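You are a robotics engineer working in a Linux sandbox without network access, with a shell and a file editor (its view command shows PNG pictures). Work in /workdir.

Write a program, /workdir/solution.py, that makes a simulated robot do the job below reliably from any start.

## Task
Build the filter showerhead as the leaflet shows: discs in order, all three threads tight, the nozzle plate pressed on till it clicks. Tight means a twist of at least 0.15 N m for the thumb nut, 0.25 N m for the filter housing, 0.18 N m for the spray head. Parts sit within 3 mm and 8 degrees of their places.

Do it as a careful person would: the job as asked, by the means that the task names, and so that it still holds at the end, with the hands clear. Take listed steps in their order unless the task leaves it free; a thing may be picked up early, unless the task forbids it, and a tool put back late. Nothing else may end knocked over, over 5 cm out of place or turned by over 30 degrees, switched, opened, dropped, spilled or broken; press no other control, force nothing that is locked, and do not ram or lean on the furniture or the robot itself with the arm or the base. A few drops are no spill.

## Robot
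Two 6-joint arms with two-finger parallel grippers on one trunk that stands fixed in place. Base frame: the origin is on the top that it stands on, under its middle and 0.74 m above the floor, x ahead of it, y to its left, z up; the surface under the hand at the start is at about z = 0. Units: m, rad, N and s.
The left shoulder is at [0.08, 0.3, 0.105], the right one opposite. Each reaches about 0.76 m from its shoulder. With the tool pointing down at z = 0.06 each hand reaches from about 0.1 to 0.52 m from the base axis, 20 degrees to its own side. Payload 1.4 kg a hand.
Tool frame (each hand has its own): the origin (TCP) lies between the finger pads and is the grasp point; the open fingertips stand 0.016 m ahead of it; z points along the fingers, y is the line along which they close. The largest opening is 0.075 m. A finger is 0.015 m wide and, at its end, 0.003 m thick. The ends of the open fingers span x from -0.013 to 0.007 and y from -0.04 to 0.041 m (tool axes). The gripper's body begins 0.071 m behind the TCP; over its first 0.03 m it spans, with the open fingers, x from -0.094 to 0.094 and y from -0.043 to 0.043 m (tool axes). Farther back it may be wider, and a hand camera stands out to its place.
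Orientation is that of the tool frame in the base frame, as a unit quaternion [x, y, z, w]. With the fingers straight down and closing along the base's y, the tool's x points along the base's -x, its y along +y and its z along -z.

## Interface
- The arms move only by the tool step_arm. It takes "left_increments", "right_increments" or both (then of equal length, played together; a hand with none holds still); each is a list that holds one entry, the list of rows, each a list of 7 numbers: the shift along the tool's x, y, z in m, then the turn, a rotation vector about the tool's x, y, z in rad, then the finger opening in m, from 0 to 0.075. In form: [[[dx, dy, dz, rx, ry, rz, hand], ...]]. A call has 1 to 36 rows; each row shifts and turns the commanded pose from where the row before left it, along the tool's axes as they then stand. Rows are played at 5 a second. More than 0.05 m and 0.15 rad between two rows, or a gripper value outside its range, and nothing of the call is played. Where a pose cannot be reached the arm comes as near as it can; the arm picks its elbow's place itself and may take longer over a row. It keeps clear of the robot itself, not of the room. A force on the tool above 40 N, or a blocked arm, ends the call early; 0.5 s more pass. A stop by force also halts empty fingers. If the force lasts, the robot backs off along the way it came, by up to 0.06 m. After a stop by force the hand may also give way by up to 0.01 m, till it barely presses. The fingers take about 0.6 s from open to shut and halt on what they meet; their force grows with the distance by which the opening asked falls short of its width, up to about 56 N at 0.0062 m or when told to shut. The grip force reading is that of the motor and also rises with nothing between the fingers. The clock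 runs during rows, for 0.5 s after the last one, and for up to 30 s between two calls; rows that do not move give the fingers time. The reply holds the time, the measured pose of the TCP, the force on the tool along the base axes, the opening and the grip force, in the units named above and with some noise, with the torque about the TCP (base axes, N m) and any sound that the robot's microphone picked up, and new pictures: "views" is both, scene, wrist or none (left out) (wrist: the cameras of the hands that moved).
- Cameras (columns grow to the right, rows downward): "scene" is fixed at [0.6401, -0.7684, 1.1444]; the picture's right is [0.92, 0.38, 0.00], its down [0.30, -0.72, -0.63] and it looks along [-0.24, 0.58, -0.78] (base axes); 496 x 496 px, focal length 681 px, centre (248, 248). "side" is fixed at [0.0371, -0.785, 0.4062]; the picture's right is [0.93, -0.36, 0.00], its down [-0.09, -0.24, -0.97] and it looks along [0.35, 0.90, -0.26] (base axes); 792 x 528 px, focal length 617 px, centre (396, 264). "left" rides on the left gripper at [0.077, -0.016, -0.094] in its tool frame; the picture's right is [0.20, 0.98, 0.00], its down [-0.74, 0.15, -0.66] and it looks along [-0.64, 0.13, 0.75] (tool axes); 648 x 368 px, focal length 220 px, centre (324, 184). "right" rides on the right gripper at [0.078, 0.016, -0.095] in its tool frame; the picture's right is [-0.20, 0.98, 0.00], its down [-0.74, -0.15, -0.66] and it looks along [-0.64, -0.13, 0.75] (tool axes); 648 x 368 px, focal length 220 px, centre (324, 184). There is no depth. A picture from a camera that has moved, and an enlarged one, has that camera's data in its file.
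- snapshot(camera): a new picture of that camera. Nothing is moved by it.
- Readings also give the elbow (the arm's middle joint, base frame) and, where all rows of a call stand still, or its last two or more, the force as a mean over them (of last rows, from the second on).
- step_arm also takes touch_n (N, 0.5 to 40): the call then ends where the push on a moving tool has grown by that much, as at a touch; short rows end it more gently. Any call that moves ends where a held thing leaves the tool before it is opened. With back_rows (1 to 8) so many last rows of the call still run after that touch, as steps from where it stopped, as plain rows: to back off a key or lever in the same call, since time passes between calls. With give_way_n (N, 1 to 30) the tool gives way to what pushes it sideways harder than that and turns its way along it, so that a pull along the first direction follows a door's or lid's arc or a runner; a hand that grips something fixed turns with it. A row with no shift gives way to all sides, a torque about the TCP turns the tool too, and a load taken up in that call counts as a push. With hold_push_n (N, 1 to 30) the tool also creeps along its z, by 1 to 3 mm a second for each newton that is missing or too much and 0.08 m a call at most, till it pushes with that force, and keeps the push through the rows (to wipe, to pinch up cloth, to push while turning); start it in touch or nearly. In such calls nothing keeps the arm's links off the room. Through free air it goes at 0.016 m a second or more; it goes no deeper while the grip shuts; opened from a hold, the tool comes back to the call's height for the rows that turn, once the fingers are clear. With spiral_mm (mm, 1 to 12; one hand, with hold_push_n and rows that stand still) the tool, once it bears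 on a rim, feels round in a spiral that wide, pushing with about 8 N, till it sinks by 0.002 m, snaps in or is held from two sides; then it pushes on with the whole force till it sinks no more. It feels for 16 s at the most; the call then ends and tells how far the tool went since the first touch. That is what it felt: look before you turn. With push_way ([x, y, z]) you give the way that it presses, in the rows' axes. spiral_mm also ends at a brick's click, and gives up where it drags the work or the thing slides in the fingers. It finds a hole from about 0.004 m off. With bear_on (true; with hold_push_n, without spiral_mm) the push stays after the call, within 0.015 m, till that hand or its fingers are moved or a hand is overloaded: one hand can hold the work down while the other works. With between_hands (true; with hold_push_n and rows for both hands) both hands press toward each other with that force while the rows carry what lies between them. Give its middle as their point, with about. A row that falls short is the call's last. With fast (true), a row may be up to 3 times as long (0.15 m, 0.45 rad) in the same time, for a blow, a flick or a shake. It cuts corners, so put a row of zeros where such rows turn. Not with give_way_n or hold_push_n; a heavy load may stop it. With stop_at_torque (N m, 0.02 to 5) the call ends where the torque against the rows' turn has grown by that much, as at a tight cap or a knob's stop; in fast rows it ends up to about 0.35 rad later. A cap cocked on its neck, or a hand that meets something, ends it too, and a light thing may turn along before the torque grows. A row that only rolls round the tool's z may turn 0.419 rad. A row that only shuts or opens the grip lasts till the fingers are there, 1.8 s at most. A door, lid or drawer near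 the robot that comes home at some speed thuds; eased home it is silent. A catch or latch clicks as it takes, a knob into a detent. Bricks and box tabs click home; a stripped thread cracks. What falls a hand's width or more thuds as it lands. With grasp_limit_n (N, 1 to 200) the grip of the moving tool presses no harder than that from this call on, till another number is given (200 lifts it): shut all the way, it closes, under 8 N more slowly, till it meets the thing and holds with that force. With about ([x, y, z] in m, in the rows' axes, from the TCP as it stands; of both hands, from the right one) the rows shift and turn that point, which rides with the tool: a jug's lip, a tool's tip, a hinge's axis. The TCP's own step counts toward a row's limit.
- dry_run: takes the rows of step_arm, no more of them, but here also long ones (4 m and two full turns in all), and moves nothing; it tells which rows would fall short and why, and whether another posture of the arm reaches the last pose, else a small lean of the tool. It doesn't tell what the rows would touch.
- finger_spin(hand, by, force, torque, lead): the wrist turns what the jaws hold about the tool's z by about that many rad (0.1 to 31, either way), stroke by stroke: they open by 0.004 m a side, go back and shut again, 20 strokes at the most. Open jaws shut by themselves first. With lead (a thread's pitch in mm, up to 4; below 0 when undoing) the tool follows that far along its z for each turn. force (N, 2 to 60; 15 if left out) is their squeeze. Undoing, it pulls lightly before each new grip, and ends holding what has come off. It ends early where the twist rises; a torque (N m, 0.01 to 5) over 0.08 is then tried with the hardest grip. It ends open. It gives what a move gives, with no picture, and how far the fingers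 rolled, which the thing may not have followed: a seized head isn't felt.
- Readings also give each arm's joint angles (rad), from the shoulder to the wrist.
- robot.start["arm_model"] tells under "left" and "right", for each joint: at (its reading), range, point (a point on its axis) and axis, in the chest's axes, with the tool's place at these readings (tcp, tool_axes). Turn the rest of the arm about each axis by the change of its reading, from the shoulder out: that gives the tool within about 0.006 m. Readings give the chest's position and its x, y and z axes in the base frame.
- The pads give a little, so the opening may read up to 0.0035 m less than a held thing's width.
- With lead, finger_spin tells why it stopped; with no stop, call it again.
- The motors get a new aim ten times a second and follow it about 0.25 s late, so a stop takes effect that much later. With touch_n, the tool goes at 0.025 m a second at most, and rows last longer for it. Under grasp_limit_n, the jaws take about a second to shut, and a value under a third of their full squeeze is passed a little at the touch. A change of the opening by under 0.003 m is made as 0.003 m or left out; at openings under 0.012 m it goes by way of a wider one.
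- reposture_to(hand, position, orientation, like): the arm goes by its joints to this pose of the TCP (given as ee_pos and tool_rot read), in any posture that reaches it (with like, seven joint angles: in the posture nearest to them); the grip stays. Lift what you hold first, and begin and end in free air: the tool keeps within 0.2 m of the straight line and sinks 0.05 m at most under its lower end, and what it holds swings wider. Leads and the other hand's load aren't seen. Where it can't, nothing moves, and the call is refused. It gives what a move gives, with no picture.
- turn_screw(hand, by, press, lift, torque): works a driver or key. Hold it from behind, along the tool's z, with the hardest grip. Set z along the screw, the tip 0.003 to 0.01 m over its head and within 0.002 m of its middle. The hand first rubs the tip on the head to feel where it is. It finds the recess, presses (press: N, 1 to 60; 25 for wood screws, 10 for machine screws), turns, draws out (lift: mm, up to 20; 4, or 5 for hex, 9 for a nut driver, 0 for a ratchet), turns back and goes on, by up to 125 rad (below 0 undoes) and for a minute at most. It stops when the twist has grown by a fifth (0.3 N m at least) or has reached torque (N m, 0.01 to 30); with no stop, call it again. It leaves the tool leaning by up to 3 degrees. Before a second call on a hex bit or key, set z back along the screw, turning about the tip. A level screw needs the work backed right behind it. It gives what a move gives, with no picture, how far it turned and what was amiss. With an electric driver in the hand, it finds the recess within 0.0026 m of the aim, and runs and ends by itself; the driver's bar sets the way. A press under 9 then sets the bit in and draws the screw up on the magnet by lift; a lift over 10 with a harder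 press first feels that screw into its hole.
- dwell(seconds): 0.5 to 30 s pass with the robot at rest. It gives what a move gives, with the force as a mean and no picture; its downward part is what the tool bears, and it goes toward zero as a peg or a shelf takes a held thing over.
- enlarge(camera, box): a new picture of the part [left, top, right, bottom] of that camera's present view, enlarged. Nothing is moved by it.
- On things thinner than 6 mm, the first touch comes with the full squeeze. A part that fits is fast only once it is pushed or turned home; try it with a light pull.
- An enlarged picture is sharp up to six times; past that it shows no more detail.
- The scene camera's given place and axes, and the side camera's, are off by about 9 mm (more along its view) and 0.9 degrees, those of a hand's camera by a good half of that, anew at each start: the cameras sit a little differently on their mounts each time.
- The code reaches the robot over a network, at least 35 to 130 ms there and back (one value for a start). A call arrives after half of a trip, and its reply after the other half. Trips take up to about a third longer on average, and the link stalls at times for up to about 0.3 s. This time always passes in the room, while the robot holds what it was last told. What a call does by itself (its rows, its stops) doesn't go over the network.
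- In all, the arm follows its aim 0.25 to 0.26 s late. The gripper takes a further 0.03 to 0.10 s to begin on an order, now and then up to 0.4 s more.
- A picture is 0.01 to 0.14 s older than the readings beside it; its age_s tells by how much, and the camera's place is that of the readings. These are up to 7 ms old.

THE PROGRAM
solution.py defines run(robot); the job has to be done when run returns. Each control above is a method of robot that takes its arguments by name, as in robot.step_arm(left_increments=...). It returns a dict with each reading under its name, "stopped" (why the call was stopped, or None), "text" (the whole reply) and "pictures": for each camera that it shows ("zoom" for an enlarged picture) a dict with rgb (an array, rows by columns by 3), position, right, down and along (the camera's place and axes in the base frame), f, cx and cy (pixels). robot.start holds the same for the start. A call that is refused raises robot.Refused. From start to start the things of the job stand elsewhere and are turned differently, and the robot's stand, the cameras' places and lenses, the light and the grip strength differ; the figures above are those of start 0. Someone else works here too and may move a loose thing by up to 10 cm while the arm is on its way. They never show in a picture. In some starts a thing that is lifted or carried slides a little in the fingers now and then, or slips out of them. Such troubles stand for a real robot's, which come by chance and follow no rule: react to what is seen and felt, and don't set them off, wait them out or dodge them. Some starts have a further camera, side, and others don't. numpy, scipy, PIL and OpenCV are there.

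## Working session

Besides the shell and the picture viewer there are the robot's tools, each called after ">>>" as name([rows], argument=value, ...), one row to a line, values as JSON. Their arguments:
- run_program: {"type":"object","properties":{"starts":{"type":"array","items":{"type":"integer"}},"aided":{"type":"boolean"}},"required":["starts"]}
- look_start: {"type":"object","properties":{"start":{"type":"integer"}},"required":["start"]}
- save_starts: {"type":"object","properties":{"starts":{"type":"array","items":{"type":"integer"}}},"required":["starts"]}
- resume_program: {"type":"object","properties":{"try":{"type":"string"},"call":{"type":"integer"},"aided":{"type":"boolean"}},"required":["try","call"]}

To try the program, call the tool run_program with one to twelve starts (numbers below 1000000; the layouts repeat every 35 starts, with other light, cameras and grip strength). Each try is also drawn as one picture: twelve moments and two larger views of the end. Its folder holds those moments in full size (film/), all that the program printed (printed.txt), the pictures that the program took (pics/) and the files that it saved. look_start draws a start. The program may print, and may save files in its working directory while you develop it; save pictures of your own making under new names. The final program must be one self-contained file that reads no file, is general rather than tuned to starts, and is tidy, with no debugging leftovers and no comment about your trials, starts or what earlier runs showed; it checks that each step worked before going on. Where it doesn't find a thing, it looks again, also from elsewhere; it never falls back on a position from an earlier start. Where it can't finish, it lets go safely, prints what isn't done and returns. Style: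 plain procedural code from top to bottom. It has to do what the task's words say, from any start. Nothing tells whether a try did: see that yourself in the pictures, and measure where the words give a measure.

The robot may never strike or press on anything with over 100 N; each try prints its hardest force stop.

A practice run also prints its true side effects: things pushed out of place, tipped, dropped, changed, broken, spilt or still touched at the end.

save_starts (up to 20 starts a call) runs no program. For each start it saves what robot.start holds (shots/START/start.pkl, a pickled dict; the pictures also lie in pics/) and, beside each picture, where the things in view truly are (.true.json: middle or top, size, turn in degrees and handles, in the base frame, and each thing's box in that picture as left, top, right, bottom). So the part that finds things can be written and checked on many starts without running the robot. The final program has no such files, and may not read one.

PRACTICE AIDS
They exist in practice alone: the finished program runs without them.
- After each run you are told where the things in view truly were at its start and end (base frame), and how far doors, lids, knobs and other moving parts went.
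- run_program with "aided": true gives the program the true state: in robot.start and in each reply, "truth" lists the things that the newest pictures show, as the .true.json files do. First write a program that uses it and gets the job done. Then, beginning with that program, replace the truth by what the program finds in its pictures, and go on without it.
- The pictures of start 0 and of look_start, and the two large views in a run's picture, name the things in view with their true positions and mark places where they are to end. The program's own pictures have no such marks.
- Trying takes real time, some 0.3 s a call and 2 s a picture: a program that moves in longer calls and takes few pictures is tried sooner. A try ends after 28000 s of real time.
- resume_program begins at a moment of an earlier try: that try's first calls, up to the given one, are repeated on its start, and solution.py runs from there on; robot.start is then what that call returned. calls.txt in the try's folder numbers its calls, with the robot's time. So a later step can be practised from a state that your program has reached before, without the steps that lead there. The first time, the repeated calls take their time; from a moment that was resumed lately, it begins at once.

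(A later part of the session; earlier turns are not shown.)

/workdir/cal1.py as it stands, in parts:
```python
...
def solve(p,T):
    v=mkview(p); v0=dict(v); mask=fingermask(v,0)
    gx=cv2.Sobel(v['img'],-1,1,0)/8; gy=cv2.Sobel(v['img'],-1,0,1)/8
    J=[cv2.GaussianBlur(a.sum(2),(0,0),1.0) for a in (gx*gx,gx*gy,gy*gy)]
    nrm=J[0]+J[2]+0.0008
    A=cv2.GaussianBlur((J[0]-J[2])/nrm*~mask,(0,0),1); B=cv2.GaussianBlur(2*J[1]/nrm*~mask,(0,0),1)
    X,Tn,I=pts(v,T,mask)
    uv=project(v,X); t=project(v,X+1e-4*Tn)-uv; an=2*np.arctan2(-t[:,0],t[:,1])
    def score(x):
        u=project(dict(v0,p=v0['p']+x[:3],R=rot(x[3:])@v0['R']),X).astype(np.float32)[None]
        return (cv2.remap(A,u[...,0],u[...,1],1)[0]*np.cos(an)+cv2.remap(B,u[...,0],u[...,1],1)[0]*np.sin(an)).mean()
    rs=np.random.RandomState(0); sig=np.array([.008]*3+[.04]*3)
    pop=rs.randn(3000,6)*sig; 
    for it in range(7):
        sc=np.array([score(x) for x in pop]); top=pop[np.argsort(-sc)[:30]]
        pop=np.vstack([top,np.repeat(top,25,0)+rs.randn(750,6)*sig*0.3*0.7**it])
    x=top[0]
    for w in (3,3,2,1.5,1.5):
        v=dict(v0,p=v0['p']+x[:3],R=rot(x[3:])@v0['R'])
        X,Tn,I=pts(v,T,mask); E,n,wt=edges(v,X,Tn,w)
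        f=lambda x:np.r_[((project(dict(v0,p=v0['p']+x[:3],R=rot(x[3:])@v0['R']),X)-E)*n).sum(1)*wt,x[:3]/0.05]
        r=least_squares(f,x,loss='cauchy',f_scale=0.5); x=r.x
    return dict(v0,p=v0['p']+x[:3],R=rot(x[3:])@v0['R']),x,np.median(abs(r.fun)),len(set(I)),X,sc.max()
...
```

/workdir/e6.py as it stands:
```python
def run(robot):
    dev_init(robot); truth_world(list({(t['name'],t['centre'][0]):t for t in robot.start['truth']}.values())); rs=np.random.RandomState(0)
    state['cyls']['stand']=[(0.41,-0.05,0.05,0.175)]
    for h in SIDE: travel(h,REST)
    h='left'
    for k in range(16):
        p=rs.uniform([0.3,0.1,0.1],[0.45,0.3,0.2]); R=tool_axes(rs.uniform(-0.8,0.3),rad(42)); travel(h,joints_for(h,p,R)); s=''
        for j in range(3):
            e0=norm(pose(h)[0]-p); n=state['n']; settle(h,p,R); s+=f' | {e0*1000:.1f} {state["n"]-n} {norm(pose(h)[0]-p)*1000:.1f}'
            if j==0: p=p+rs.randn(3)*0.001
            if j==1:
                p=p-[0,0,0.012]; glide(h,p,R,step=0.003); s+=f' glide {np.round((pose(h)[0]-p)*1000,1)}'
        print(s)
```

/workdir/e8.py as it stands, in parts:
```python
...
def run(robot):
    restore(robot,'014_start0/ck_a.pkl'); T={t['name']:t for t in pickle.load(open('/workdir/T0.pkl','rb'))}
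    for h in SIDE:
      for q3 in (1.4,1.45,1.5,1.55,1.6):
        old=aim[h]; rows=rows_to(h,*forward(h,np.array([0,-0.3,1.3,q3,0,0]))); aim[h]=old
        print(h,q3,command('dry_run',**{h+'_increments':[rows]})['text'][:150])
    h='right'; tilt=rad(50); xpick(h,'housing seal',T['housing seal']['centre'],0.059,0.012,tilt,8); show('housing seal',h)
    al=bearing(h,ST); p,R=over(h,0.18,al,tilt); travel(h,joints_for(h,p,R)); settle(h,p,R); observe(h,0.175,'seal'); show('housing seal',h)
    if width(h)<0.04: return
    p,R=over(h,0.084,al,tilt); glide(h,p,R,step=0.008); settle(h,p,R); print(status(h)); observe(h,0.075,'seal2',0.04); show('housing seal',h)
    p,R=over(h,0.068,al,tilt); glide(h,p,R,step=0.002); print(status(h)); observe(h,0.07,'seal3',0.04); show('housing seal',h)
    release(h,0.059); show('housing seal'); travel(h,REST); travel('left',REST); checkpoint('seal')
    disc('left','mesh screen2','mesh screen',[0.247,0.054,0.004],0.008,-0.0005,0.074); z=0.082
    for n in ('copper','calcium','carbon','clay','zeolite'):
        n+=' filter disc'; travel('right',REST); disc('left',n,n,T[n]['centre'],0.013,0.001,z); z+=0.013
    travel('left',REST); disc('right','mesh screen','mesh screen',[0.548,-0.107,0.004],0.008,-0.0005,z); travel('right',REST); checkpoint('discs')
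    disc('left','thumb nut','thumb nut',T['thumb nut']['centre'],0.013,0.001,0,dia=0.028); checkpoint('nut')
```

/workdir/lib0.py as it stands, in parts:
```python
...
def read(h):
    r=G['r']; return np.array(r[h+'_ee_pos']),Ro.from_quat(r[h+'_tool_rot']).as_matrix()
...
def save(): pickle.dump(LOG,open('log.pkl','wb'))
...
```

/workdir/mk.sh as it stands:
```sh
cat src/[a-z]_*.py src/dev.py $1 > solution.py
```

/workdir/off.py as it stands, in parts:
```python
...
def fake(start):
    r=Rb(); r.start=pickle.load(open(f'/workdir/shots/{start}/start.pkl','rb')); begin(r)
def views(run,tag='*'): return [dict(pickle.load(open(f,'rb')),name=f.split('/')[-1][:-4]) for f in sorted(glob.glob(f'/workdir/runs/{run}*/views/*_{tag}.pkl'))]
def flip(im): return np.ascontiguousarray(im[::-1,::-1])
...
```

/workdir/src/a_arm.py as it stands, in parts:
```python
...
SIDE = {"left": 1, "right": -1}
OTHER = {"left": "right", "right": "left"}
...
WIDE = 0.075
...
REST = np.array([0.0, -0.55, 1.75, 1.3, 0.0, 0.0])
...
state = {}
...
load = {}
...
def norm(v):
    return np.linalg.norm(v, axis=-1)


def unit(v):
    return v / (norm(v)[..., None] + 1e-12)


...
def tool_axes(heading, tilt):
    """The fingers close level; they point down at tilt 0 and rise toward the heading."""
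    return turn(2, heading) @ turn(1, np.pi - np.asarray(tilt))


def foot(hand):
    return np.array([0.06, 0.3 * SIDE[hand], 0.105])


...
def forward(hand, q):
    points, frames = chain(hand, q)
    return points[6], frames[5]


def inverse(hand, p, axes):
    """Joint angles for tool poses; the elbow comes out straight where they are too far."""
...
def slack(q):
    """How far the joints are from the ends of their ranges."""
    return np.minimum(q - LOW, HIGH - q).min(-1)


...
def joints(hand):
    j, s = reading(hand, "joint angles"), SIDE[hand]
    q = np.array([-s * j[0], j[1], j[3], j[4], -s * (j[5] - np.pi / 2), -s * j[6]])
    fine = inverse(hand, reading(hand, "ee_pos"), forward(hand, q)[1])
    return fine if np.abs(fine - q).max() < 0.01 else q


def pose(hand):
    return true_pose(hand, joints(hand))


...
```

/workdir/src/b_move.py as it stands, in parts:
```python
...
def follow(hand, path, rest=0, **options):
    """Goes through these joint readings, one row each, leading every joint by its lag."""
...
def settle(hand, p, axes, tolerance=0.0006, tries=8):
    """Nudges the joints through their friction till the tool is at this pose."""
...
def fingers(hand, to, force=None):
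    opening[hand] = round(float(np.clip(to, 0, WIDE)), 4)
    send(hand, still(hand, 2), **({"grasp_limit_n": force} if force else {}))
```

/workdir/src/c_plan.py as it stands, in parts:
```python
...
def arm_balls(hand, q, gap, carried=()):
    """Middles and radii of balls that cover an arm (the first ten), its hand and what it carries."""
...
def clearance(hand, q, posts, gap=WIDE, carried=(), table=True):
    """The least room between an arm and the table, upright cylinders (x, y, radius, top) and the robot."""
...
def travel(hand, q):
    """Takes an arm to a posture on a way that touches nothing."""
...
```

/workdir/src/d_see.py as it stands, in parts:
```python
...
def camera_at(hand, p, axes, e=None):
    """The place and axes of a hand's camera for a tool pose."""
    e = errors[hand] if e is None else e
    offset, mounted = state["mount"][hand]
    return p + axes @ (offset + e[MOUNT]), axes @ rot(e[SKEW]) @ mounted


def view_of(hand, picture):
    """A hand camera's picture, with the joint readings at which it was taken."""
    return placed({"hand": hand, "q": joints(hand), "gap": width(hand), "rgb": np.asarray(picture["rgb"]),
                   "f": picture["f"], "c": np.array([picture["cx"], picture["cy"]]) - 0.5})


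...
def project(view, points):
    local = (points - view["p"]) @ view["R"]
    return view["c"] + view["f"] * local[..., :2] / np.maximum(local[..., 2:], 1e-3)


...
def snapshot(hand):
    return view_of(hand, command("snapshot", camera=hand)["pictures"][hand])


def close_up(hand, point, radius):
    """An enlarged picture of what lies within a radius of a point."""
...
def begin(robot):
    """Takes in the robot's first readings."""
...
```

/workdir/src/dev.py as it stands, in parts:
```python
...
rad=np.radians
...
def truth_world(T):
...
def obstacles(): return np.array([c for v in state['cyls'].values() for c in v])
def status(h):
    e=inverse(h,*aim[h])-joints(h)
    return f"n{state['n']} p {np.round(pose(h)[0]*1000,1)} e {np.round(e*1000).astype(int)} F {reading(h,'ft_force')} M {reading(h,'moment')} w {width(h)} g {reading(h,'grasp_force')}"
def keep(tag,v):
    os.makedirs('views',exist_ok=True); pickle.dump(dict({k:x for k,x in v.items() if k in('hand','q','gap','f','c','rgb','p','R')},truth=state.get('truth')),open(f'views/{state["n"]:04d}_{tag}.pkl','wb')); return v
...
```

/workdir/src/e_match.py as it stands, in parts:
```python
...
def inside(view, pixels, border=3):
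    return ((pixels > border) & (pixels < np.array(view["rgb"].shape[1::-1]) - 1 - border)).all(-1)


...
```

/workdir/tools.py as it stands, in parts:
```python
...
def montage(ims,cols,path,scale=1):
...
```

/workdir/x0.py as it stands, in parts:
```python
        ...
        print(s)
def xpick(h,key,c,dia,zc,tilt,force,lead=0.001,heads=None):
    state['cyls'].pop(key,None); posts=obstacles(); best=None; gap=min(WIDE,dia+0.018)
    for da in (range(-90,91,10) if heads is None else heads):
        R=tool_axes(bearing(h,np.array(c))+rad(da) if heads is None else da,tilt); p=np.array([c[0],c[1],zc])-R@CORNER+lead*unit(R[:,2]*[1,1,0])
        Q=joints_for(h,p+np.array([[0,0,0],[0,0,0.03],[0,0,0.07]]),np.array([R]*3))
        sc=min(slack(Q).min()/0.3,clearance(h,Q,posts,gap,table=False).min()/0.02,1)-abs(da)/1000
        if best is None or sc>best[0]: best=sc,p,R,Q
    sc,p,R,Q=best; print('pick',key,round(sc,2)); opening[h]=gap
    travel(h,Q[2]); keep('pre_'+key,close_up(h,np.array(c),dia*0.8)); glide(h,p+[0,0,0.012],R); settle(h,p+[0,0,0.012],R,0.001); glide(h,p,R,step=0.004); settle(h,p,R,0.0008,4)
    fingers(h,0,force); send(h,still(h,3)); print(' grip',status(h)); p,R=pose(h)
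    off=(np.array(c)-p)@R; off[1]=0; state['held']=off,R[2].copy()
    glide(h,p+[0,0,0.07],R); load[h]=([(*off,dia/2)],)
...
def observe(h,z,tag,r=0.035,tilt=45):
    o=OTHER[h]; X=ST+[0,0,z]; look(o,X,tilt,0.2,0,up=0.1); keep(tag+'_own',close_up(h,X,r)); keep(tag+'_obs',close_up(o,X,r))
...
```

View /workdir/pics/m.png

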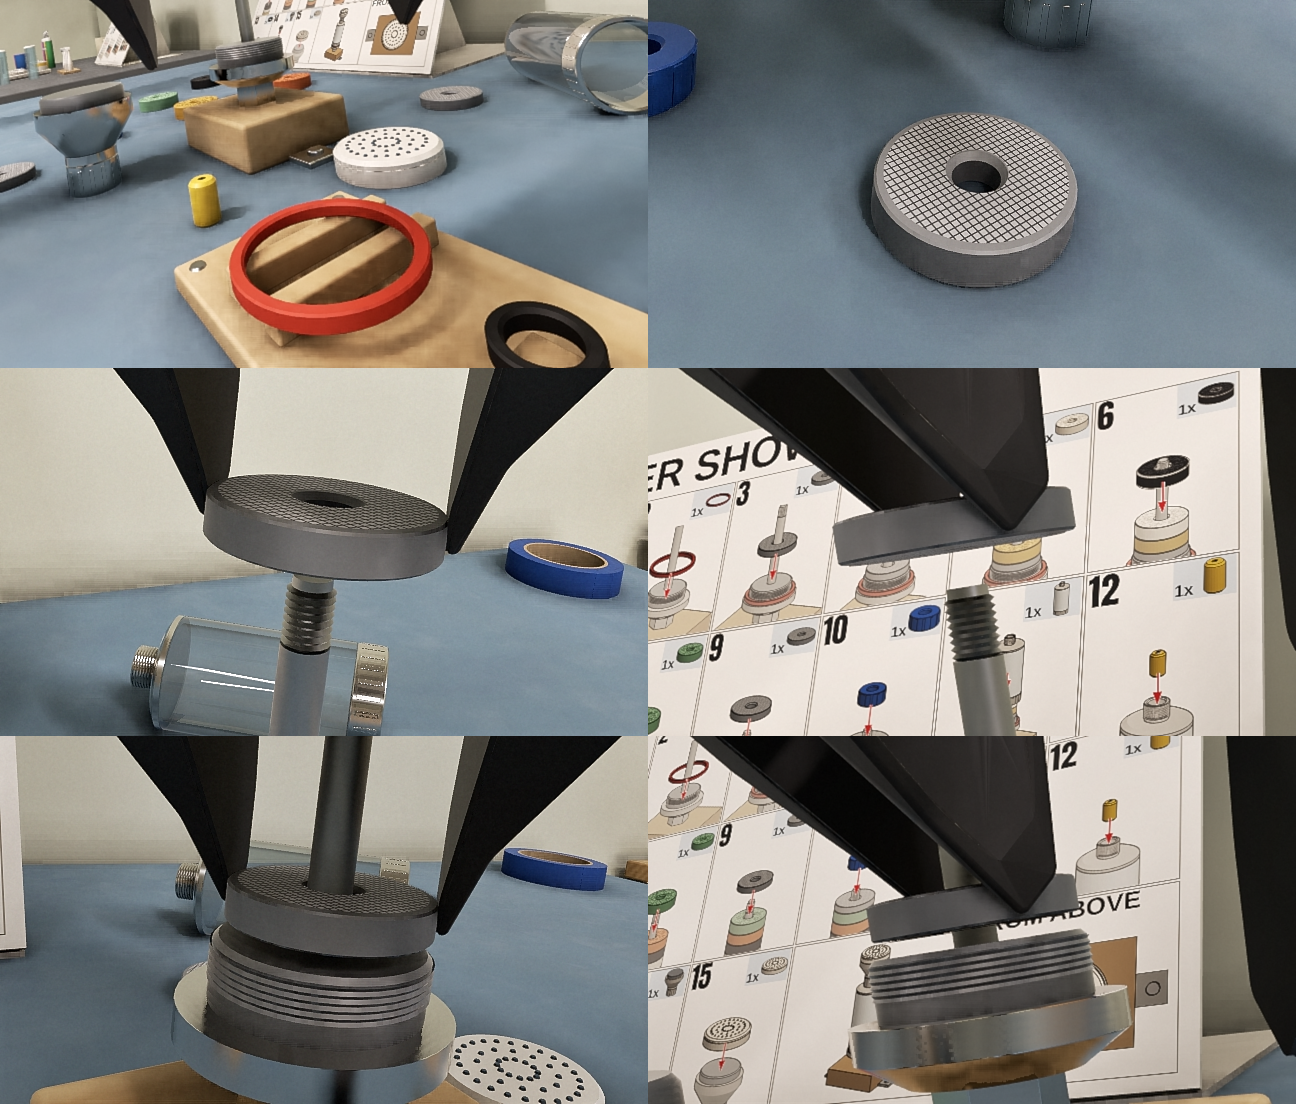

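```bash
cd /workdir && cat >> off.py <<'E'
def top(v,c,z,r=0.07,s=0.0004):
    x,y=np.meshgrid(np.arange(-r,r,s),np.arange(r,-r,-s)); m=project(v,np.stack([x+c[0],y+c[1],0*x+z],-1)).astype(np.float32); im=cv2.remap(v['rgb'],m,None,2)
    k=int(0.01/s+.5); im[::k,::3]=255; im[::3,::k]=255
    return im
E
cat > a6.py <<'E'
from off import *
fake(0); V=views('017')+views('016')[:1]
montage([flip(V[0]['rgb']),top(V[0],(0.332,-0.222),0.017),flip(V[-1]['rgb']),top(V[-1],(0.332,-0.222),0.017)],2,'pics/m.png')
E
python3 a6.py && python3 -c "
from PIL import Image; Image.open('/workdir/pics/m.png').crop((0,0,1000,736)).save('/workdir/pics/m.png')"
```

```text
(no output)
```

View /workdir/pics/m.png

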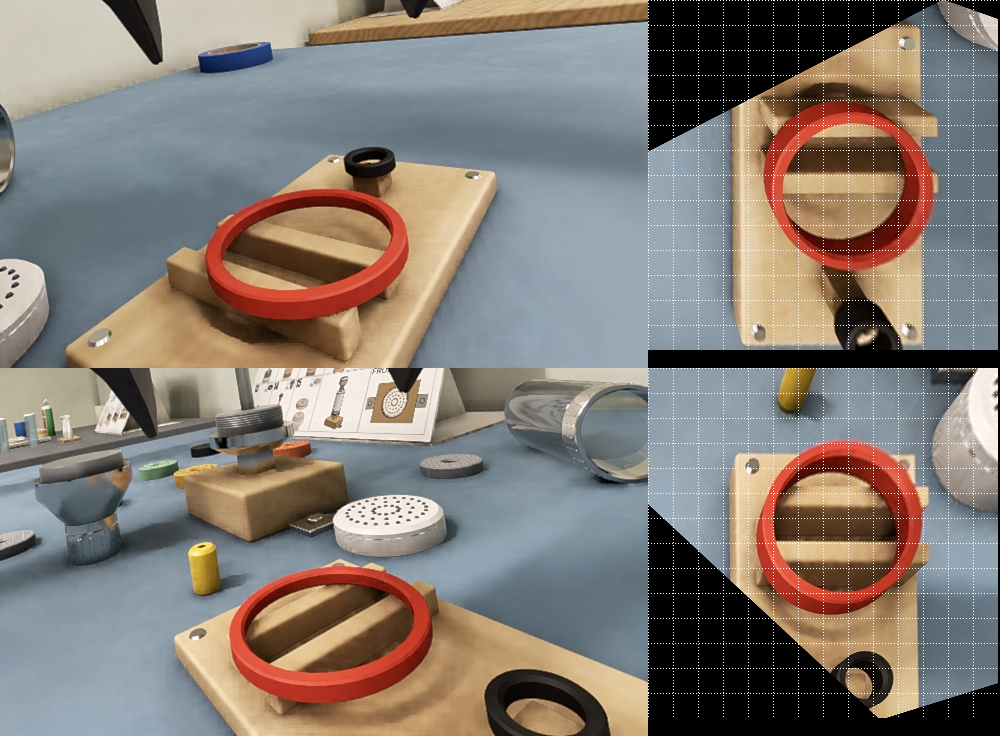

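```bash
cd /workdir
python3 - <<'E'
s=open('e8.py').read()
a=s.index("    for h in SIDE:\n      for q3"); b=s.index("    h='right'; tilt=rad(50)")
s=s[:a]+s[b:]
s=s.replace("0.059,0.012,tilt,8)","0.059,0.013,tilt,8,heads=[0.])")
open('e8.py','w').write(s)
E
sh mk.sh "x0.py e8.py"
```

```text
(no output)
```

>>> resume_program(try="014_start0", call=25, aided=true)

```text
start 0: the program ran to its end; ended at 82 s after 31 calls; force stops 0; side effects: filter seal is still touched; picture: runs/018_start0/film.png
truly, at the start (base frame, m): housing seal middle [0.332, -0.222, 0.019], turned -85.0 degrees; mesh screen middle [0.548, -0.107, 0.004], turned 136.0 degrees; copper filter disc middle [0.422, 0.104, 0.007], turned -140.0 degrees; calcium filter disc middle [0.309, 0.22, 0.007], turned 124.0 degrees; carbon filter disc middle [0.504, 0.269, 0.007], turned 155.0 degrees; clay filter disc middle [0.542, 0.103, 0.007], turned 165.0 degrees; zeolite filter disc middle [0.411, 0.199, 0.007], turned 30.0 degrees; mesh screen middle [0.247, 0.054, 0.004], turned -2.0 degrees; flow limiter middle [0.33, -0.131, 0.01], turned 85.0 degrees; rubber washer middle [0.34, -0.28, 0.02], turned -90.0 degrees; thumb nut middle [0.33, 0.102, 0.007], turned -65.0 degrees; filter housing middle [0.605, -0.172, 0.029], turned 79.0 degrees; spray head middle [0.299, -0.025, 0.031], turned 76.0 degrees; nozzle plate middle [0.427, -0.155, 0.007], turned -76.0 degrees; leaflet middle [0.715, 0.176, 0.133], turned -90.0 degrees
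truly, at the end (base frame, m): housing seal middle [0.411, -0.049, 0.176], turned -43.0 degrees; mesh screen middle [0.548, -0.107, 0.004], turned 136.0 degrees; copper filter disc middle [0.422, 0.104, 0.007], turned -140.0 degrees; calcium filter disc middle [0.309, 0.22, 0.007], turned 124.0 degrees; carbon filter disc middle [0.504, 0.269, 0.007], turned 155.0 degrees; clay filter disc middle [0.542, 0.103, 0.007], turned 165.0 degrees; zeolite filter disc middle [0.411, 0.199, 0.007], turned 30.0 degrees; mesh screen middle [0.247, 0.054, 0.004], turned -2.0 degrees; flow limiter middle [0.33, -0.131, 0.01], turned 85.0 degrees; rubber washer middle [0.34, -0.28, 0.02], turned -90.0 degrees; filter housing middle [0.605, -0.172, 0.029], turned 79.0 degrees; spray head middle [0.299, -0.025, 0.031], turned 76.0 degrees; nozzle plate middle [0.427, -0.155, 0.007], turned -76.0 degrees; leaflet middle [0.715, 0.176, 0.133], turned -90.0 degrees
pick housing seal 0.32
 grip n41 p [ 325.8 -216.5   29.7] e [-2 -6 -4  2 28 -5] F [ 0.3  0.4 -0.5] M [ 0.09 -0.03  0.02] w 0.0304 g 9.1
housing seal [ -80 -165   81] tilt 1 yaw -77.0 size [0.059, 0.059, 0.005] inhand [10.   1.6 15.1]
housing seal [  1   1 176] tilt 2 yaw -43.0 size [0.059, 0.059, 0.005] inhand [ 7.7  0.  14.9]
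```

```bash
cd /workdir && head -32 runs/018_start0/printed.txt | cut -c1-170
```

```text
pick housing seal 0.32
 grip n41 p [ 325.8 -216.5   29.7] e [-2 -6 -4  2 28 -5] F [ 0.3  0.4 -0.5] M [ 0.09 -0.03  0.02] w 0.0304 g 9.1
housing seal [ -80 -165   81] tilt 1 yaw -77.0 size [0.059, 0.059, 0.005] inhand [10.   1.6 15.1]
housing seal [  1   1 176] tilt 2 yaw -43.0 size [0.059, 0.059, 0.005] inhand [ 7.7  0.  14.9]
```

```bash
cd /workdir && cat > a6.py <<'E'
from off import *
fake(0); V=views('018')
montage([flip(v['rgb']) for v in V[1:3]],2,'pics/m.png')
E
python3 a6.py
```

```text
(no output)
```

View /workdir/pics/m.png

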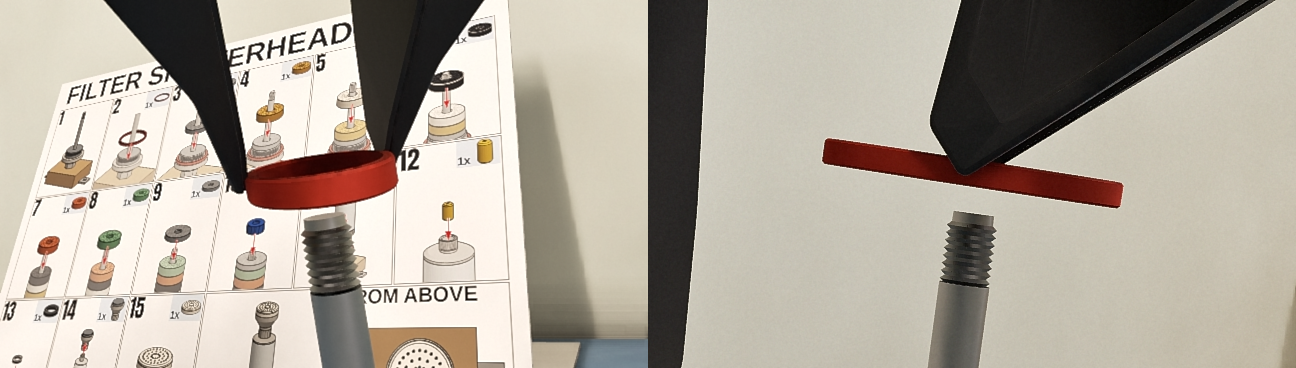

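```bash
cd /workdir && python3 - <<'E'
s=open('x0.py').read()
s=s.replace("lead=0.001,heads=None):","lead=0.001,heads=None,to=0):").replace("fingers(h,0,force); send","fingers(h,to,force); send")
open('x0.py','w').write(s)
s=open('e8.py').read()
s=s.replace("0.059,0.013,tilt,8,heads=[0.])","0.059,0.011,tilt,200,heads=[0.],to=0.052)")
s=s.replace("settle(h,p,R); print(status(h)); observe(h,0.075","settle(h,p,R); print(status(h)); fingers(h,0.057); print(status(h)); observe(h,0.075")
open('e8.py','w').write(s)
E
sh mk.sh "x0.py e8.py"
```

```text
(no output)
```

>>> resume_program(try="014_start0", call=25, aided=true)

```text
start 0: the program ran to its end; ended at 453 s after 256 calls; force stops 0; side effects: filter low is still touched; filter nut is still touched; picture: runs/019_start0/film.png
truly, at the start (base frame, m): housing seal middle [0.332, -0.222, 0.019], turned -85.0 degrees; mesh screen middle [0.548, -0.107, 0.004], turned 136.0 degrees; copper filter disc middle [0.422, 0.104, 0.007], turned -140.0 degrees; calcium filter disc middle [0.309, 0.22, 0.007], turned 124.0 degrees; carbon filter disc middle [0.504, 0.269, 0.007], turned 155.0 degrees; clay filter disc middle [0.542, 0.103, 0.007], turned 165.0 degrees; zeolite filter disc middle [0.411, 0.199, 0.007], turned 30.0 degrees; mesh screen middle [0.247, 0.054, 0.004], turned -2.0 degrees; flow limiter middle [0.33, -0.131, 0.01], turned 85.0 degrees; rubber washer middle [0.34, -0.28, 0.02], turned -90.0 degrees; thumb nut middle [0.33, 0.102, 0.007], turned -65.0 degrees; filter housing middle [0.605, -0.172, 0.029], turned 79.0 degrees; spray head middle [0.299, -0.025, 0.031], turned 76.0 degrees; nozzle plate middle [0.427, -0.155, 0.007], turned -76.0 degrees; leaflet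 middle [0.715, 0.176, 0.133], turned -90.0 degrees
truly, at the end (base frame, m): housing seal middle [0.335, -0.228, 0.02], turned -69.0 degrees; mesh screen middle [0.426, -0.045, 0.162], turned -32.0 degrees; copper filter disc middle [0.409, -0.05, 0.081], turned -157.0 degrees; calcium filter disc middle [0.41, -0.049, 0.094], turned 99.0 degrees; carbon filter disc middle [0.41, -0.05, 0.107], turned 115.0 degrees; clay filter disc middle [0.41, -0.049, 0.12], turned 133.0 degrees; zeolite filter disc middle [0.41, -0.05, 0.133], turned 1.0 degrees; mesh screen middle [0.159, 0.074, 0.004], turned -3.0 degrees; flow limiter middle [0.33, -0.131, 0.01], turned 85.0 degrees; rubber washer middle [0.34, -0.28, 0.02], turned -90.0 degrees; thumb nut middle [0.418, -0.058, 0.189], turned -73.0 degrees; filter housing middle [0.605, -0.172, 0.029], turned 79.0 degrees; spray head middle [0.299, -0.025, 0.031], turned 76.0 degrees; nozzle plate middle [0.427, -0.155, 0.007], turned -76.0 degrees; leaflet middle [0.715, 0.176, 0.133], turned -90.0 degrees
2  0  2 -3  1  8] F [-0.1  1.2  0.7] M [ 0.    0.03 -0.01] w 0.0449 g 13.0
calcium filter disc [ -1   1 180] tilt 0 yaw 98.0 size [0.046, 0.046, 0.013] inhand [ 5.5  0.1 10.8]
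n142 p [407.1 -47.7 111.8] e [ -2   4  21 -18  -1  -4] F [-0.7  0.1  0.6] M [0.05 0.01 0.  ] w 0.0449 g 12.7
calcium filter disc [ 0  1 94] tilt 0 yaw 99.0 size [0.046, 0.046, 0.013]
pick carbon filter disc 1.0
 grip n153 p [499.8 269.3  17. ] e [-1  6  9 -5 -2  4] F [-0.2  0.4  2.2] M [ 0.   -0.02 -0.01] w 0.0421 g 16.2
carbon filter disc [  0   1 180] tilt 1 yaw 113.0 size [0.046, 0.046, 0.013] inhand [ 4.2  0.6 10.9]
n167 p [406.1 -46.8 122. ] e [ -3   7   8 -10  -3   1] F [0.8 0.4 0.5] M [ 0.02 -0.01  0.01] w 0.0421 g 15.7
carbon filter disc [  0   0 107] tilt 0 yaw 115.0 size [0.046, 0.046, 0.013]
pick clay filter disc 0.99
 grip n181 p [537.4 103.7  17.5] e [-3 -6  7 -7  2 -5] F [ 0.2 -1.3 -0.6] M [0.06 0.01 0.03] w 0.0451 g 14.8
clay filter disc [  0   1 180] tilt 0 yaw 132.0 size [0.046, 0.046, 0.013] inhand [ 4.4 -0.1 10.9]
n192 p [406.6 -47.4 134.3] e [ -3 -13  11  -7  -4  -3] F [ 0.9 -1.4  0.1] M [0.01 0.03 0.02] w 0.0451 g 15.0
clay filter disc [  0   1 120] tilt 0 yaw 133.0 size [0.046, 0.046, 0.013]
pick zeolite filter disc 1.0
 grip n213 p [410.4 199.5  18.7] e [-1 17 -9 -1 -3  2] F [-1.   0.2  1.1] M [0.01 0.02 0.  ] w 0.0452 g 13.5
zeolite filter disc [  1   0 181] tilt 1 yaw 1.0 size [0.046, 0.046, 0.013] inhand [ 7.1  0.6 10.3]
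n228 p [408.9 -49.4 147.3] e [ -3 -17  10 -11  -4  -1] F [ 1.9 -1.4 -0.1] M [0.05 0.02 0.02] w 0.0452 g 13.1
zeolite filter disc [  0   0 133] tilt 0 yaw 1.0 size [0.046, 0.046, 0.013]
pick mesh screen -0.49
 grip n247 p [ 544.5 -103.8   16.8] e [-3 22 -8  2  0  0] F [-1.6 -1.1  1.2] M [ 0.02 -0.02 -0.03] w 0.0449 g 9.9
mesh screen [  3   3 177] tilt 1 yaw -139.0 size [0.046, 0.046, 0.008] inhand [ 2.5  0.1 16.1]
mesh screen [-251  124    4] tilt 0 yaw -3.0 size [0.046, 0.046, 0.008] inhand [219.5 246.2  54.7]
n257 p [409.1 -49.6 174.1] e [ 6  7 16 12 12  3] F [0.3 1.1 3.2] M [-0.01 -0.01  0.05] w 0.0423 g 15.3
mesh screen [  8   7 160] tilt 90 yaw -44.0 size [0.046, 0.046, 0.008]
mesh screen [-251  124    4] tilt 0 yaw -3.0 size [0.046, 0.046, 0.008]
checkpoint discs call 261 t 423.9
pick thumb nut 1.0
 grip n267 p [326.5 105.1  17.4] e [  3   8  12 -12   6   4] F [-0.7  0.4  1.1] M [-0.01  0.05  0.  ] w 0.0262 g 14.2
thumb nut [  8  -8 189] tilt 3 yaw -73.0 size [0.028, 0.028, 0.013] inhand [ 3.7 -0.7 11.9]
checkpoint nut call 281 t 452.9
```

```bash
cd /workdir && head -22 runs/019_start0/printed.txt | cut -c1-170
```

```text
pick housing seal 0.28
 grip n36 p [ 325.6 -221.9   27.2] e [ -5  15   4 -13  -8  -3] F [-0.6 -0.1  1.2] M [-0.03  0.01  0.01] w 0.0519 g 0.6
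housing seal [ -75 -178   20] tilt 0 yaw -69.0 size [0.059, 0.059, 0.005] inhand [52.4 -6.  56.3]
housing seal [ -75 -178   20] tilt 0 yaw -69.0 size [0.059, 0.059, 0.005] inhand [ 230.4 -101.9  -12.2]
n46 p [404.8 -53.4  93. ] e [ -3   6  16 -17  -6  -7] F [ 0.2 -0.1  0.3] M [0.03 0.   0.  ] w 0.0519 g 0.1
n47 p [404.9 -54.   91.3] e [ 0  6  9 -8 -1 -4] F [0.  0.3 0.2] M [ 0.01  0.04 -0.05] w 0.057 g 0.0
housing seal [ -75 -178   20] tilt 0 yaw -69.0 size [0.059, 0.059, 0.005] inhand [ 156.  -100.9  -75.8]
n52 p [403.9 -53.   76.3] e [ 2 11  8 -7  5  0] F [-1.  -0.5  1.5] M [0.03 0.08 0.09] w 0.0568 g 0.0
housing seal [ -75 -178   20] tilt 0 yaw -69.0 size [0.059, 0.059, 0.005] inhand [ 144.6 -102.   -85. ]
housing seal [ -75 -178   20] tilt 0 yaw -69.0 size [0.059, 0.059, 0.005]
checkpoint seal call 61 t 92.2
pick mesh screen2 1.0
 grip n71 p [245.7  55.2  17.4] e [ 0 16  5 -3 -1  5] F [-0.9  0.9  2. ] M [ 0.03 -0.01  0.02] w 0.0 g 0.0
mesh screen [138 -57   4] tilt 0 yaw 136.0 size [0.046, 0.046, 0.008] inhand [ 17.1  57.3 233.5]
mesh screen [-251  124    4] tilt 0 yaw -3.0 size [0.046, 0.046, 0.008] inhand [319.  -90.4 -33.1]
n86 p [431.4 -71.3 154.9] e [ -2  66  59 105  -2  -2] F [ 0.   0.3 10. ] M [0.15 0.15 0.01] w 0.0 g 0.8
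mesh screen [138 -57   4] tilt 0 yaw 136.0 size [0.046, 0.046, 0.008]
mesh screen [-251  124    4] tilt 0 yaw -3.0 size [0.046, 0.046, 0.008]
pick copper filter disc 1.0
 grip n101 p [418.5 106.3  17.5] e [-2 11 -4 -3  0  4] F [-0.6  0.8  0.8] M [-0.04  0.07  0.  ] w 0.0421 g 17.2
copper filter disc [  0   1 180] tilt 0 yaw -157.0 size [0.046, 0.046, 0.013] inhand [ 4.7  0.5 11. ]
n116 p [406.1 -47.5  96.9] e [ -3   5  13 -12   4   5] F [ 0.4  0.5 -0.1] M [-0.01  0.01  0.03] w 0.0421 g 16.3
```

```bash
cd /workdir
cat > a7.py <<'E'
from off import *
from tools import load as ld
fake(0); np.set_printoptions(precision=2)
W=[]
for i in range(35):
    s,T=ld(i); W.append(T)
pickle.dump(W,open('W.pkl','wb'))
out=[]
for i,T in enumerate(W):
    L=[t for t in T if t['name']=='leaflet']
    if not L: out.append(f'{i}:none'); continue
    truth_world(L); C=obstacles(); C=C[C[:,3]>0.15]
    out.append(f"{i}:({L[0]['centre'][0]:.2f},{L[0]['centre'][1]:.2f},{L[0]['yaw']:.0f}) "+'/'.join(f"{norm(C[:,:2]-foot(h)[:2]).min()-0.03:.2f}" for h in SIDE)+f' n{len(T)}')
print('; '.join(out))
im=np.full((560,480,3),255,np.uint8); px=lambda p:(int(100+p[0]*400),int(280-p[1]*400))
for T in W:
    for t in T:
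        if t['name']=='leaflet':
            truth_world([t])
            for c in obstacles()[1::3]: cv2.circle(im,px(c),2,(200,200,200),-1)
        else: cv2.circle(im,px(t['centre']),2,{'filter housing':(0,0,255),'housing seal':(255,0,0),'spray head':(0,180,0),'masking tape':(255,0,255)}.get(t['name'],(0,0,0)),-1)
for h in SIDE: cv2.circle(im,px(foot(h)),20,(0,0,0),1)
cv2.circle(im,px((0,0)),20,(0,0,0),1); montage([im],1,'pics/m.png')
print(set(t['name'] for T in W for t in T))
E
python3 a7.py
```

```text
0:(0.71,0.18,-90) 0.61/0.66 n15; 1:(0.59,0.23,-91) 0.48/0.57 n16; 2:(0.67,0.13,-90) 0.56/0.60 n15; 3:none; 4:(0.68,0.23,-89) 0.57/0.66 n15; 5:(0.64,0.16,-86) 0.52/0.60 n15; 6:(0.69,-0.00,-131) 0.63/0.48 n16; 7:(0.66,0.25,-91) 0.55/0.64 n15; 8:(0.75,0.09,-134) 0.61/0.57 n16; 9:(0.69,0.30,-86) 0.57/0.71 n16; 10:(0.67,0.01,-135) 0.58/0.46 n16; 11:(0.71,0.24,-92) 0.60/0.68 n16; 12:(0.66,0.38,-85) 0.56/0.73 n16; 13:(0.70,0.14,-91) 0.59/0.63 n15; 14:(0.66,0.27,-91) 0.55/0.65 n16; 15:(0.71,0.27,-90) 0.60/0.70 n16; 16:(0.74,-0.04,-136) 0.67/0.51 n16; 17:(0.71,0.20,-89) 0.60/0.67 n15; 18:(0.65,0.20,-87) 0.53/0.62 n16; 19:(0.70,0.18,-91) 0.59/0.64 n15; 20:(0.70,0.15,-93) 0.60/0.63 n15; 21:(0.65,0.29,-94) 0.54/0.65 n16; 22:(0.66,0.21,-92) 0.55/0.62 n16; 23:(0.68,0.20,-93) 0.58/0.64 n15; 24:(0.50,0.36,-88) 0.39/0.60 n16; 25:(0.81,0.14,-129) 0.65/0.65 n16; 26:(0.76,0.04,-137) 0.63/0.55 n16; 27:(0.70,0.22,-91) 0.59/0.67 n16; 28:(0.74,-0.02,-132) 0.67/0.52 n16; 29:(0.69,0.05,-132) 0.59/0.50 n16; 30:(0.69,0.05,-133) 0.58/0.49 n16; 31:(0.64,0.28,-90) 0.53/0.65 n16; 32:(0.66,0.31,-88) 0.55/0.69 n16; 33:(0.57,0.39,-92) 0.45/0.66 n15; 34:(0.62,0.28,-90) 0.51/0.63 n16
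{'rubber washer', 'spray head', 'zeolite filter disc', 'leaflet', 'filter housing', 'clay filter disc', 'housing seal', 'copper filter disc', 'thumb nut', 'masking tape', 'flow limiter', 'nozzle plate', 'mesh screen', 'carbon filter disc', 'calcium filter disc'}
```

View /workdir/pics/m.png

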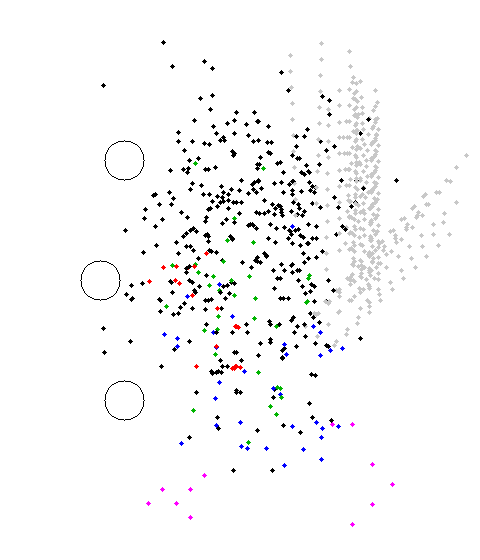

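```bash
cd /workdir && cat > a8.py <<'E'
from off import *
import itertools
fake(0); np.set_printoptions(precision=2)
st=pickle.load(open('shots/0/start.pkl','rb')); M={}
for h in SIDE:
    g=st['pictures'][h]['rgb'].max(2)<70; n,l=cv2.connectedComponents(g.astype(np.uint8)); M[h]=cv2.dilate((l==l[340,324]).astype(np.uint8),np.ones((25,25)))>0
g=np.stack(np.meshgrid(np.arange(0,0.76,0.025),np.arange(-0.55,0.63,0.025),[0.01]),-1).reshape(-1,3)
g=g[(norm(g[:,:2])>0.08)&(norm(g[:,:2]-foot('left')[:2])>0.1)&(norm(g[:,:2]-foot('right')[:2])>0.1)]
wt=np.where((g[:,0]>0.62)|(abs(g[:,1])>0.45),0.3,1)
def spose(h,sw,r,z,hd,tl):
    s=SIDE[h]; return np.r_[foot(h)[:2]+r*np.array([np.cos(rad(sw)),s*np.sin(rad(sw))]),z],tool_axes(s*rad(sw+hd),rad(tl))
C=[]
for c in itertools.product(range(-80,101,20),(0.16,0.22,0.3),(0.24,0.28),range(-120,121,30),(0,10,20,30)):
    cov=0
    for h in SIDE:
        p,R=spose(h,*c); q=inverse(h,p,R)
        if slack(q)<0.1: break
        o=OTHER[h]; sv=joints; 
        import off; off.joints=lambda hh:REST
        if clearance(h,q,np.array([[0.3,0,1,0.17]]))<0.03: break
        cp,cR=camera_at(h,p,R); v=dict(p=cp,R=cR,f=220,c=np.array([324,184]),rgb=M[h][...,None]); u=project(v,g); ok=inside(v,u,25)&((g-cp)@cR[:,2]>0)
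        ok[ok]=~M[h][u[ok,1].astype(int),u[ok,0].astype(int)]; d=norm(g-cp)
        B,r=arm_balls(h,q,WIDE); B2,r2=arm_balls(o,REST,WIDE); B=np.vstack([B[:10],B2,[foot(k)-[0,0,z] for k in SIDE for z in (0,0.07)],[[0,0,0.03],[0,0,0.1],[-0.03,0,0.2]]]); r=np.r_[r[:10],r2,[0.05]*7]
        D=unit(g-cp); t=np.clip(D@(B-cp).T,0,d[:,None]); ok&=(norm(cp+t[...,None]*D[:,None]-B)>r).all(1)
        cov=cov+ok*np.clip((0.62-d)/0.2,0,1)
    else: C.append((c,cov))
print(len(C)); A=np.array([c[1] for c in C]); val=lambda t:((1-np.exp(-t*0.9))*wt).sum(-1)/wt.sum()
S=[]
for k in range(8): S.append(val(A[S].sum(0)+A).argmax())
for it in range(3):
    for k in range(len(S)): S[k]=val(A[S].sum(0)-A[S[k]]+A).argmax()
S.sort(key=lambda i:C[i][0][0])
for i in S: print(C[i][0],inverse('left',*spose('left',*C[i][0])))
tot=A[S].sum(0); print(val(tot),(tot<0.5).mean(),(tot<1.5).mean())
im=np.full((500,400,3),255,np.uint8)
for p,t in zip(g,tot): cv2.circle(im,(int(40+p[0]*400),int(260-p[1]*400)),5,(255,0,0) if t<0.5 else (255,180,0) if t<1.5 else (0,int(max(0,255-t*30)),0),-1)
montage([im],1,'pics/m.png')
E
time python3 a8.py
```

```text
0Traceback (most recent call last):
  File "/workdir/a8.py", line 29, in <module>
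    for k in range(8): S.append(val(A[S].sum(0)+A).argmax())
                                ~~~^^^^^^^^^^^^^^^
  File "/workdir/a8.py", line 27, in <lambda>
    print(len(C)); A=np.array([c[1] for c in C]); val=lambda t:((1-np.exp(-t*0.9))*wt).sum(-1)/wt.sum()
                                                                ~~~~~~~~~~~~~~~~~~^~~
ValueError: operands could not be broadcast together with shapes (0,) (1376,) 

real	0m0.742s
user	0m0.664s
sys	0m0.071s
```

View /workdir/pics/m.png

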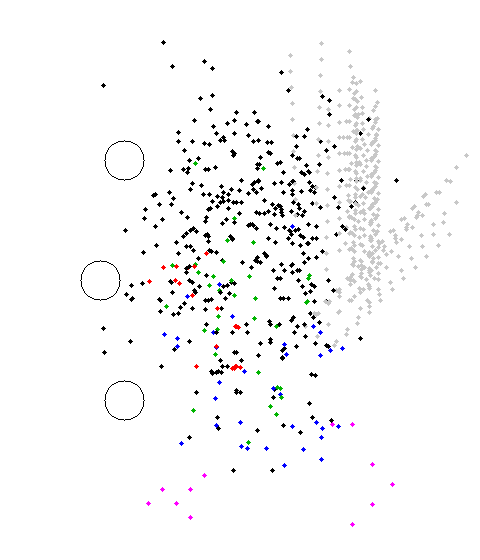

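```bash
cd /workdir && sed -i 's/np.array(\[\[0.3,0,1,0.17\]\])/np.array([[0.4,0.05,0.2,0.17]])/' a8.py && time python3 a8.py
```

```text
80
(-80, 0.3, 0.24, -30, 30) [-1.31 -0.07  1.46  1.32  0.29  0.54]
(-60, 0.3, 0.24, 30, 30) [-1.13 -0.07  1.46  1.32 -0.29 -0.54]
(-60, 0.3, 0.24, -30, 30) [-0.96 -0.07  1.46  1.32  0.29  0.54]
(-60, 0.22, 0.24, -30, 30) [-0.92 -0.35  1.66  1.4   0.31  0.58]
(-20, 0.22, 0.24, 30, 30) [-0.47 -0.35  1.66  1.4  -0.31 -0.58]
(0, 0.3, 0.24, 0, 30) [ 0.   -0.12  1.51  1.23 -0.    0.  ]
(0, 0.22, 0.24, 30, 30) [-0.12 -0.35  1.66  1.4  -0.31 -0.58]
(0, 0.3, 0.24, 30, 30) [-0.09 -0.07  1.46  1.32 -0.29 -0.54]
0.7947650945543028 0.16715116279069767 0.3335755813953488
real	0m1.515s
user	0m1.483s
sys	0m0.201s
```

```bash
cd /workdir && python3 - <<'E'
s=open('a8.py').read()
s=s.replace("for c in itertools.product(range(-80,101,20),(0.16,0.22,0.3),(0.24,0.28),range(-120,121,30),(0,10,20,30)):",
"rs=np.random.RandomState(0)\ndef mir(h,q): return q*[SIDE[h],1,1,1,SIDE[h],SIDE[h]]\nfor c in np.round(rs.uniform([-1.7,-0.8,0.9,1.0,-1.0,-1.9],[1.7,0.1,2.0,1.4,1.0,1.9],(9000,6)),1):")
s=s.replace("p,R=spose(h,*c); q=inverse(h,p,R)","q=mir(h,c); p,R=forward(h,q); B,r=arm_balls(h,q,WIDE)\n        if (B[9:,2]-r[9:]).min()<0.21 or (norm(B[:,:2]-foot(h)[:2])+r).max()>0.35: break")
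s=s.replace("print(C[i][0],inverse('left',*spose('left',*C[i][0])))","print(C[i][0],forward('left',C[i][0])[0],camera_at('left',*forward('left',C[i][0]))[0],camera_at('left',*forward('left',C[i][0]))[1][:,2])")
s=s.replace("(0.62-d)/0.2","(0.68-d)/0.2").replace("range(8)","range(7)")
open('a8.py','w').write(s)
E
time python3 a8.py
```

```text
4599
[-0.3 -0.3  1.7  1.3  0.3 -1.1] [0.27 0.14 0.25] [0.2  0.12 0.34] [ 0.63  0.2  -0.75]
[-0.  -0.3  1.8  1.2  0.5 -1.7] [0.33 0.18 0.26] [0.31 0.16 0.38] [ 0.21  0.18 -0.96]
[ 0.2 -0.2  1.4  1.4  0.6 -1.9] [0.36 0.23 0.35] [0.34 0.22 0.48] [ 0.19  0.08 -0.98]
[ 0.3 -0.4  1.7  1.3 -0.  -1.4] [0.32 0.33 0.26] [0.3  0.25 0.34] [ 0.16  0.73 -0.66]
[ 0.5 -0.6  1.9  1.2  0.4 -1.1] [0.29 0.31 0.26] [0.23 0.24 0.35] [ 0.48  0.59 -0.65]
[ 1.  -0.1  1.7  1.4  1.  -1.2] [0.33 0.42 0.29] [0.28 0.41 0.4 ] [ 0.37  0.05 -0.93]
[ 1.1 -0.5  1.9  1.3  0.4 -1.8] [0.25 0.45 0.25] [0.27 0.42 0.37] [-0.16  0.24 -0.96]
0.9131328023417474 0.021075581395348836 0.1613372093023256
real	1m0.332s
user	0m48.013s
sys	0m11.096s
```

```bash
cd /workdir && cat > e9.py <<'E'
SURVEY = np.array([[-0.3,-0.3,1.7,1.3,0.3,-1.1],[0,-0.3,1.8,1.2,0.5,-1.7],[0.2,-0.2,1.4,1.4,0.6,-1.9],[1,-0.1,1.7,1.4,1,-1.2],[1.1,-0.5,1.9,1.3,0.4,-1.8],[0.4,-0.5,1.8,1.3,0.2,-1.2],[-0.2,-0.45,1.8,1.35,0,0],[-0.6,-0.4,1.8,1.3,-0.4,1.4]])
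def run(robot):
    begin(robot); state['n']=0; state['cyls']={'x':[(0.4,0.05,0.2,0.05)]}
    for h in SIDE: keep('start',view_of(h,robot.start['pictures'][h])); state['n']+=1
    for h in SIDE: follow(h,np.linspace(joints(h),REST,9)[1:])
    for h in SIDE:
        for i,q in enumerate(SURVEY):
            travel(h,q*[SIDE[h],1,1,1,SIDE[h],SIDE[h]]); keep('wide',snapshot(h))
            if i in (1,2,4): p,R=pose(h); keep('tips',close_up(h,p+R@[0.007,0,0.016],0.035))
        travel(h,REST)
E
sh mk.sh e9.py
```

```text
(no output)
```

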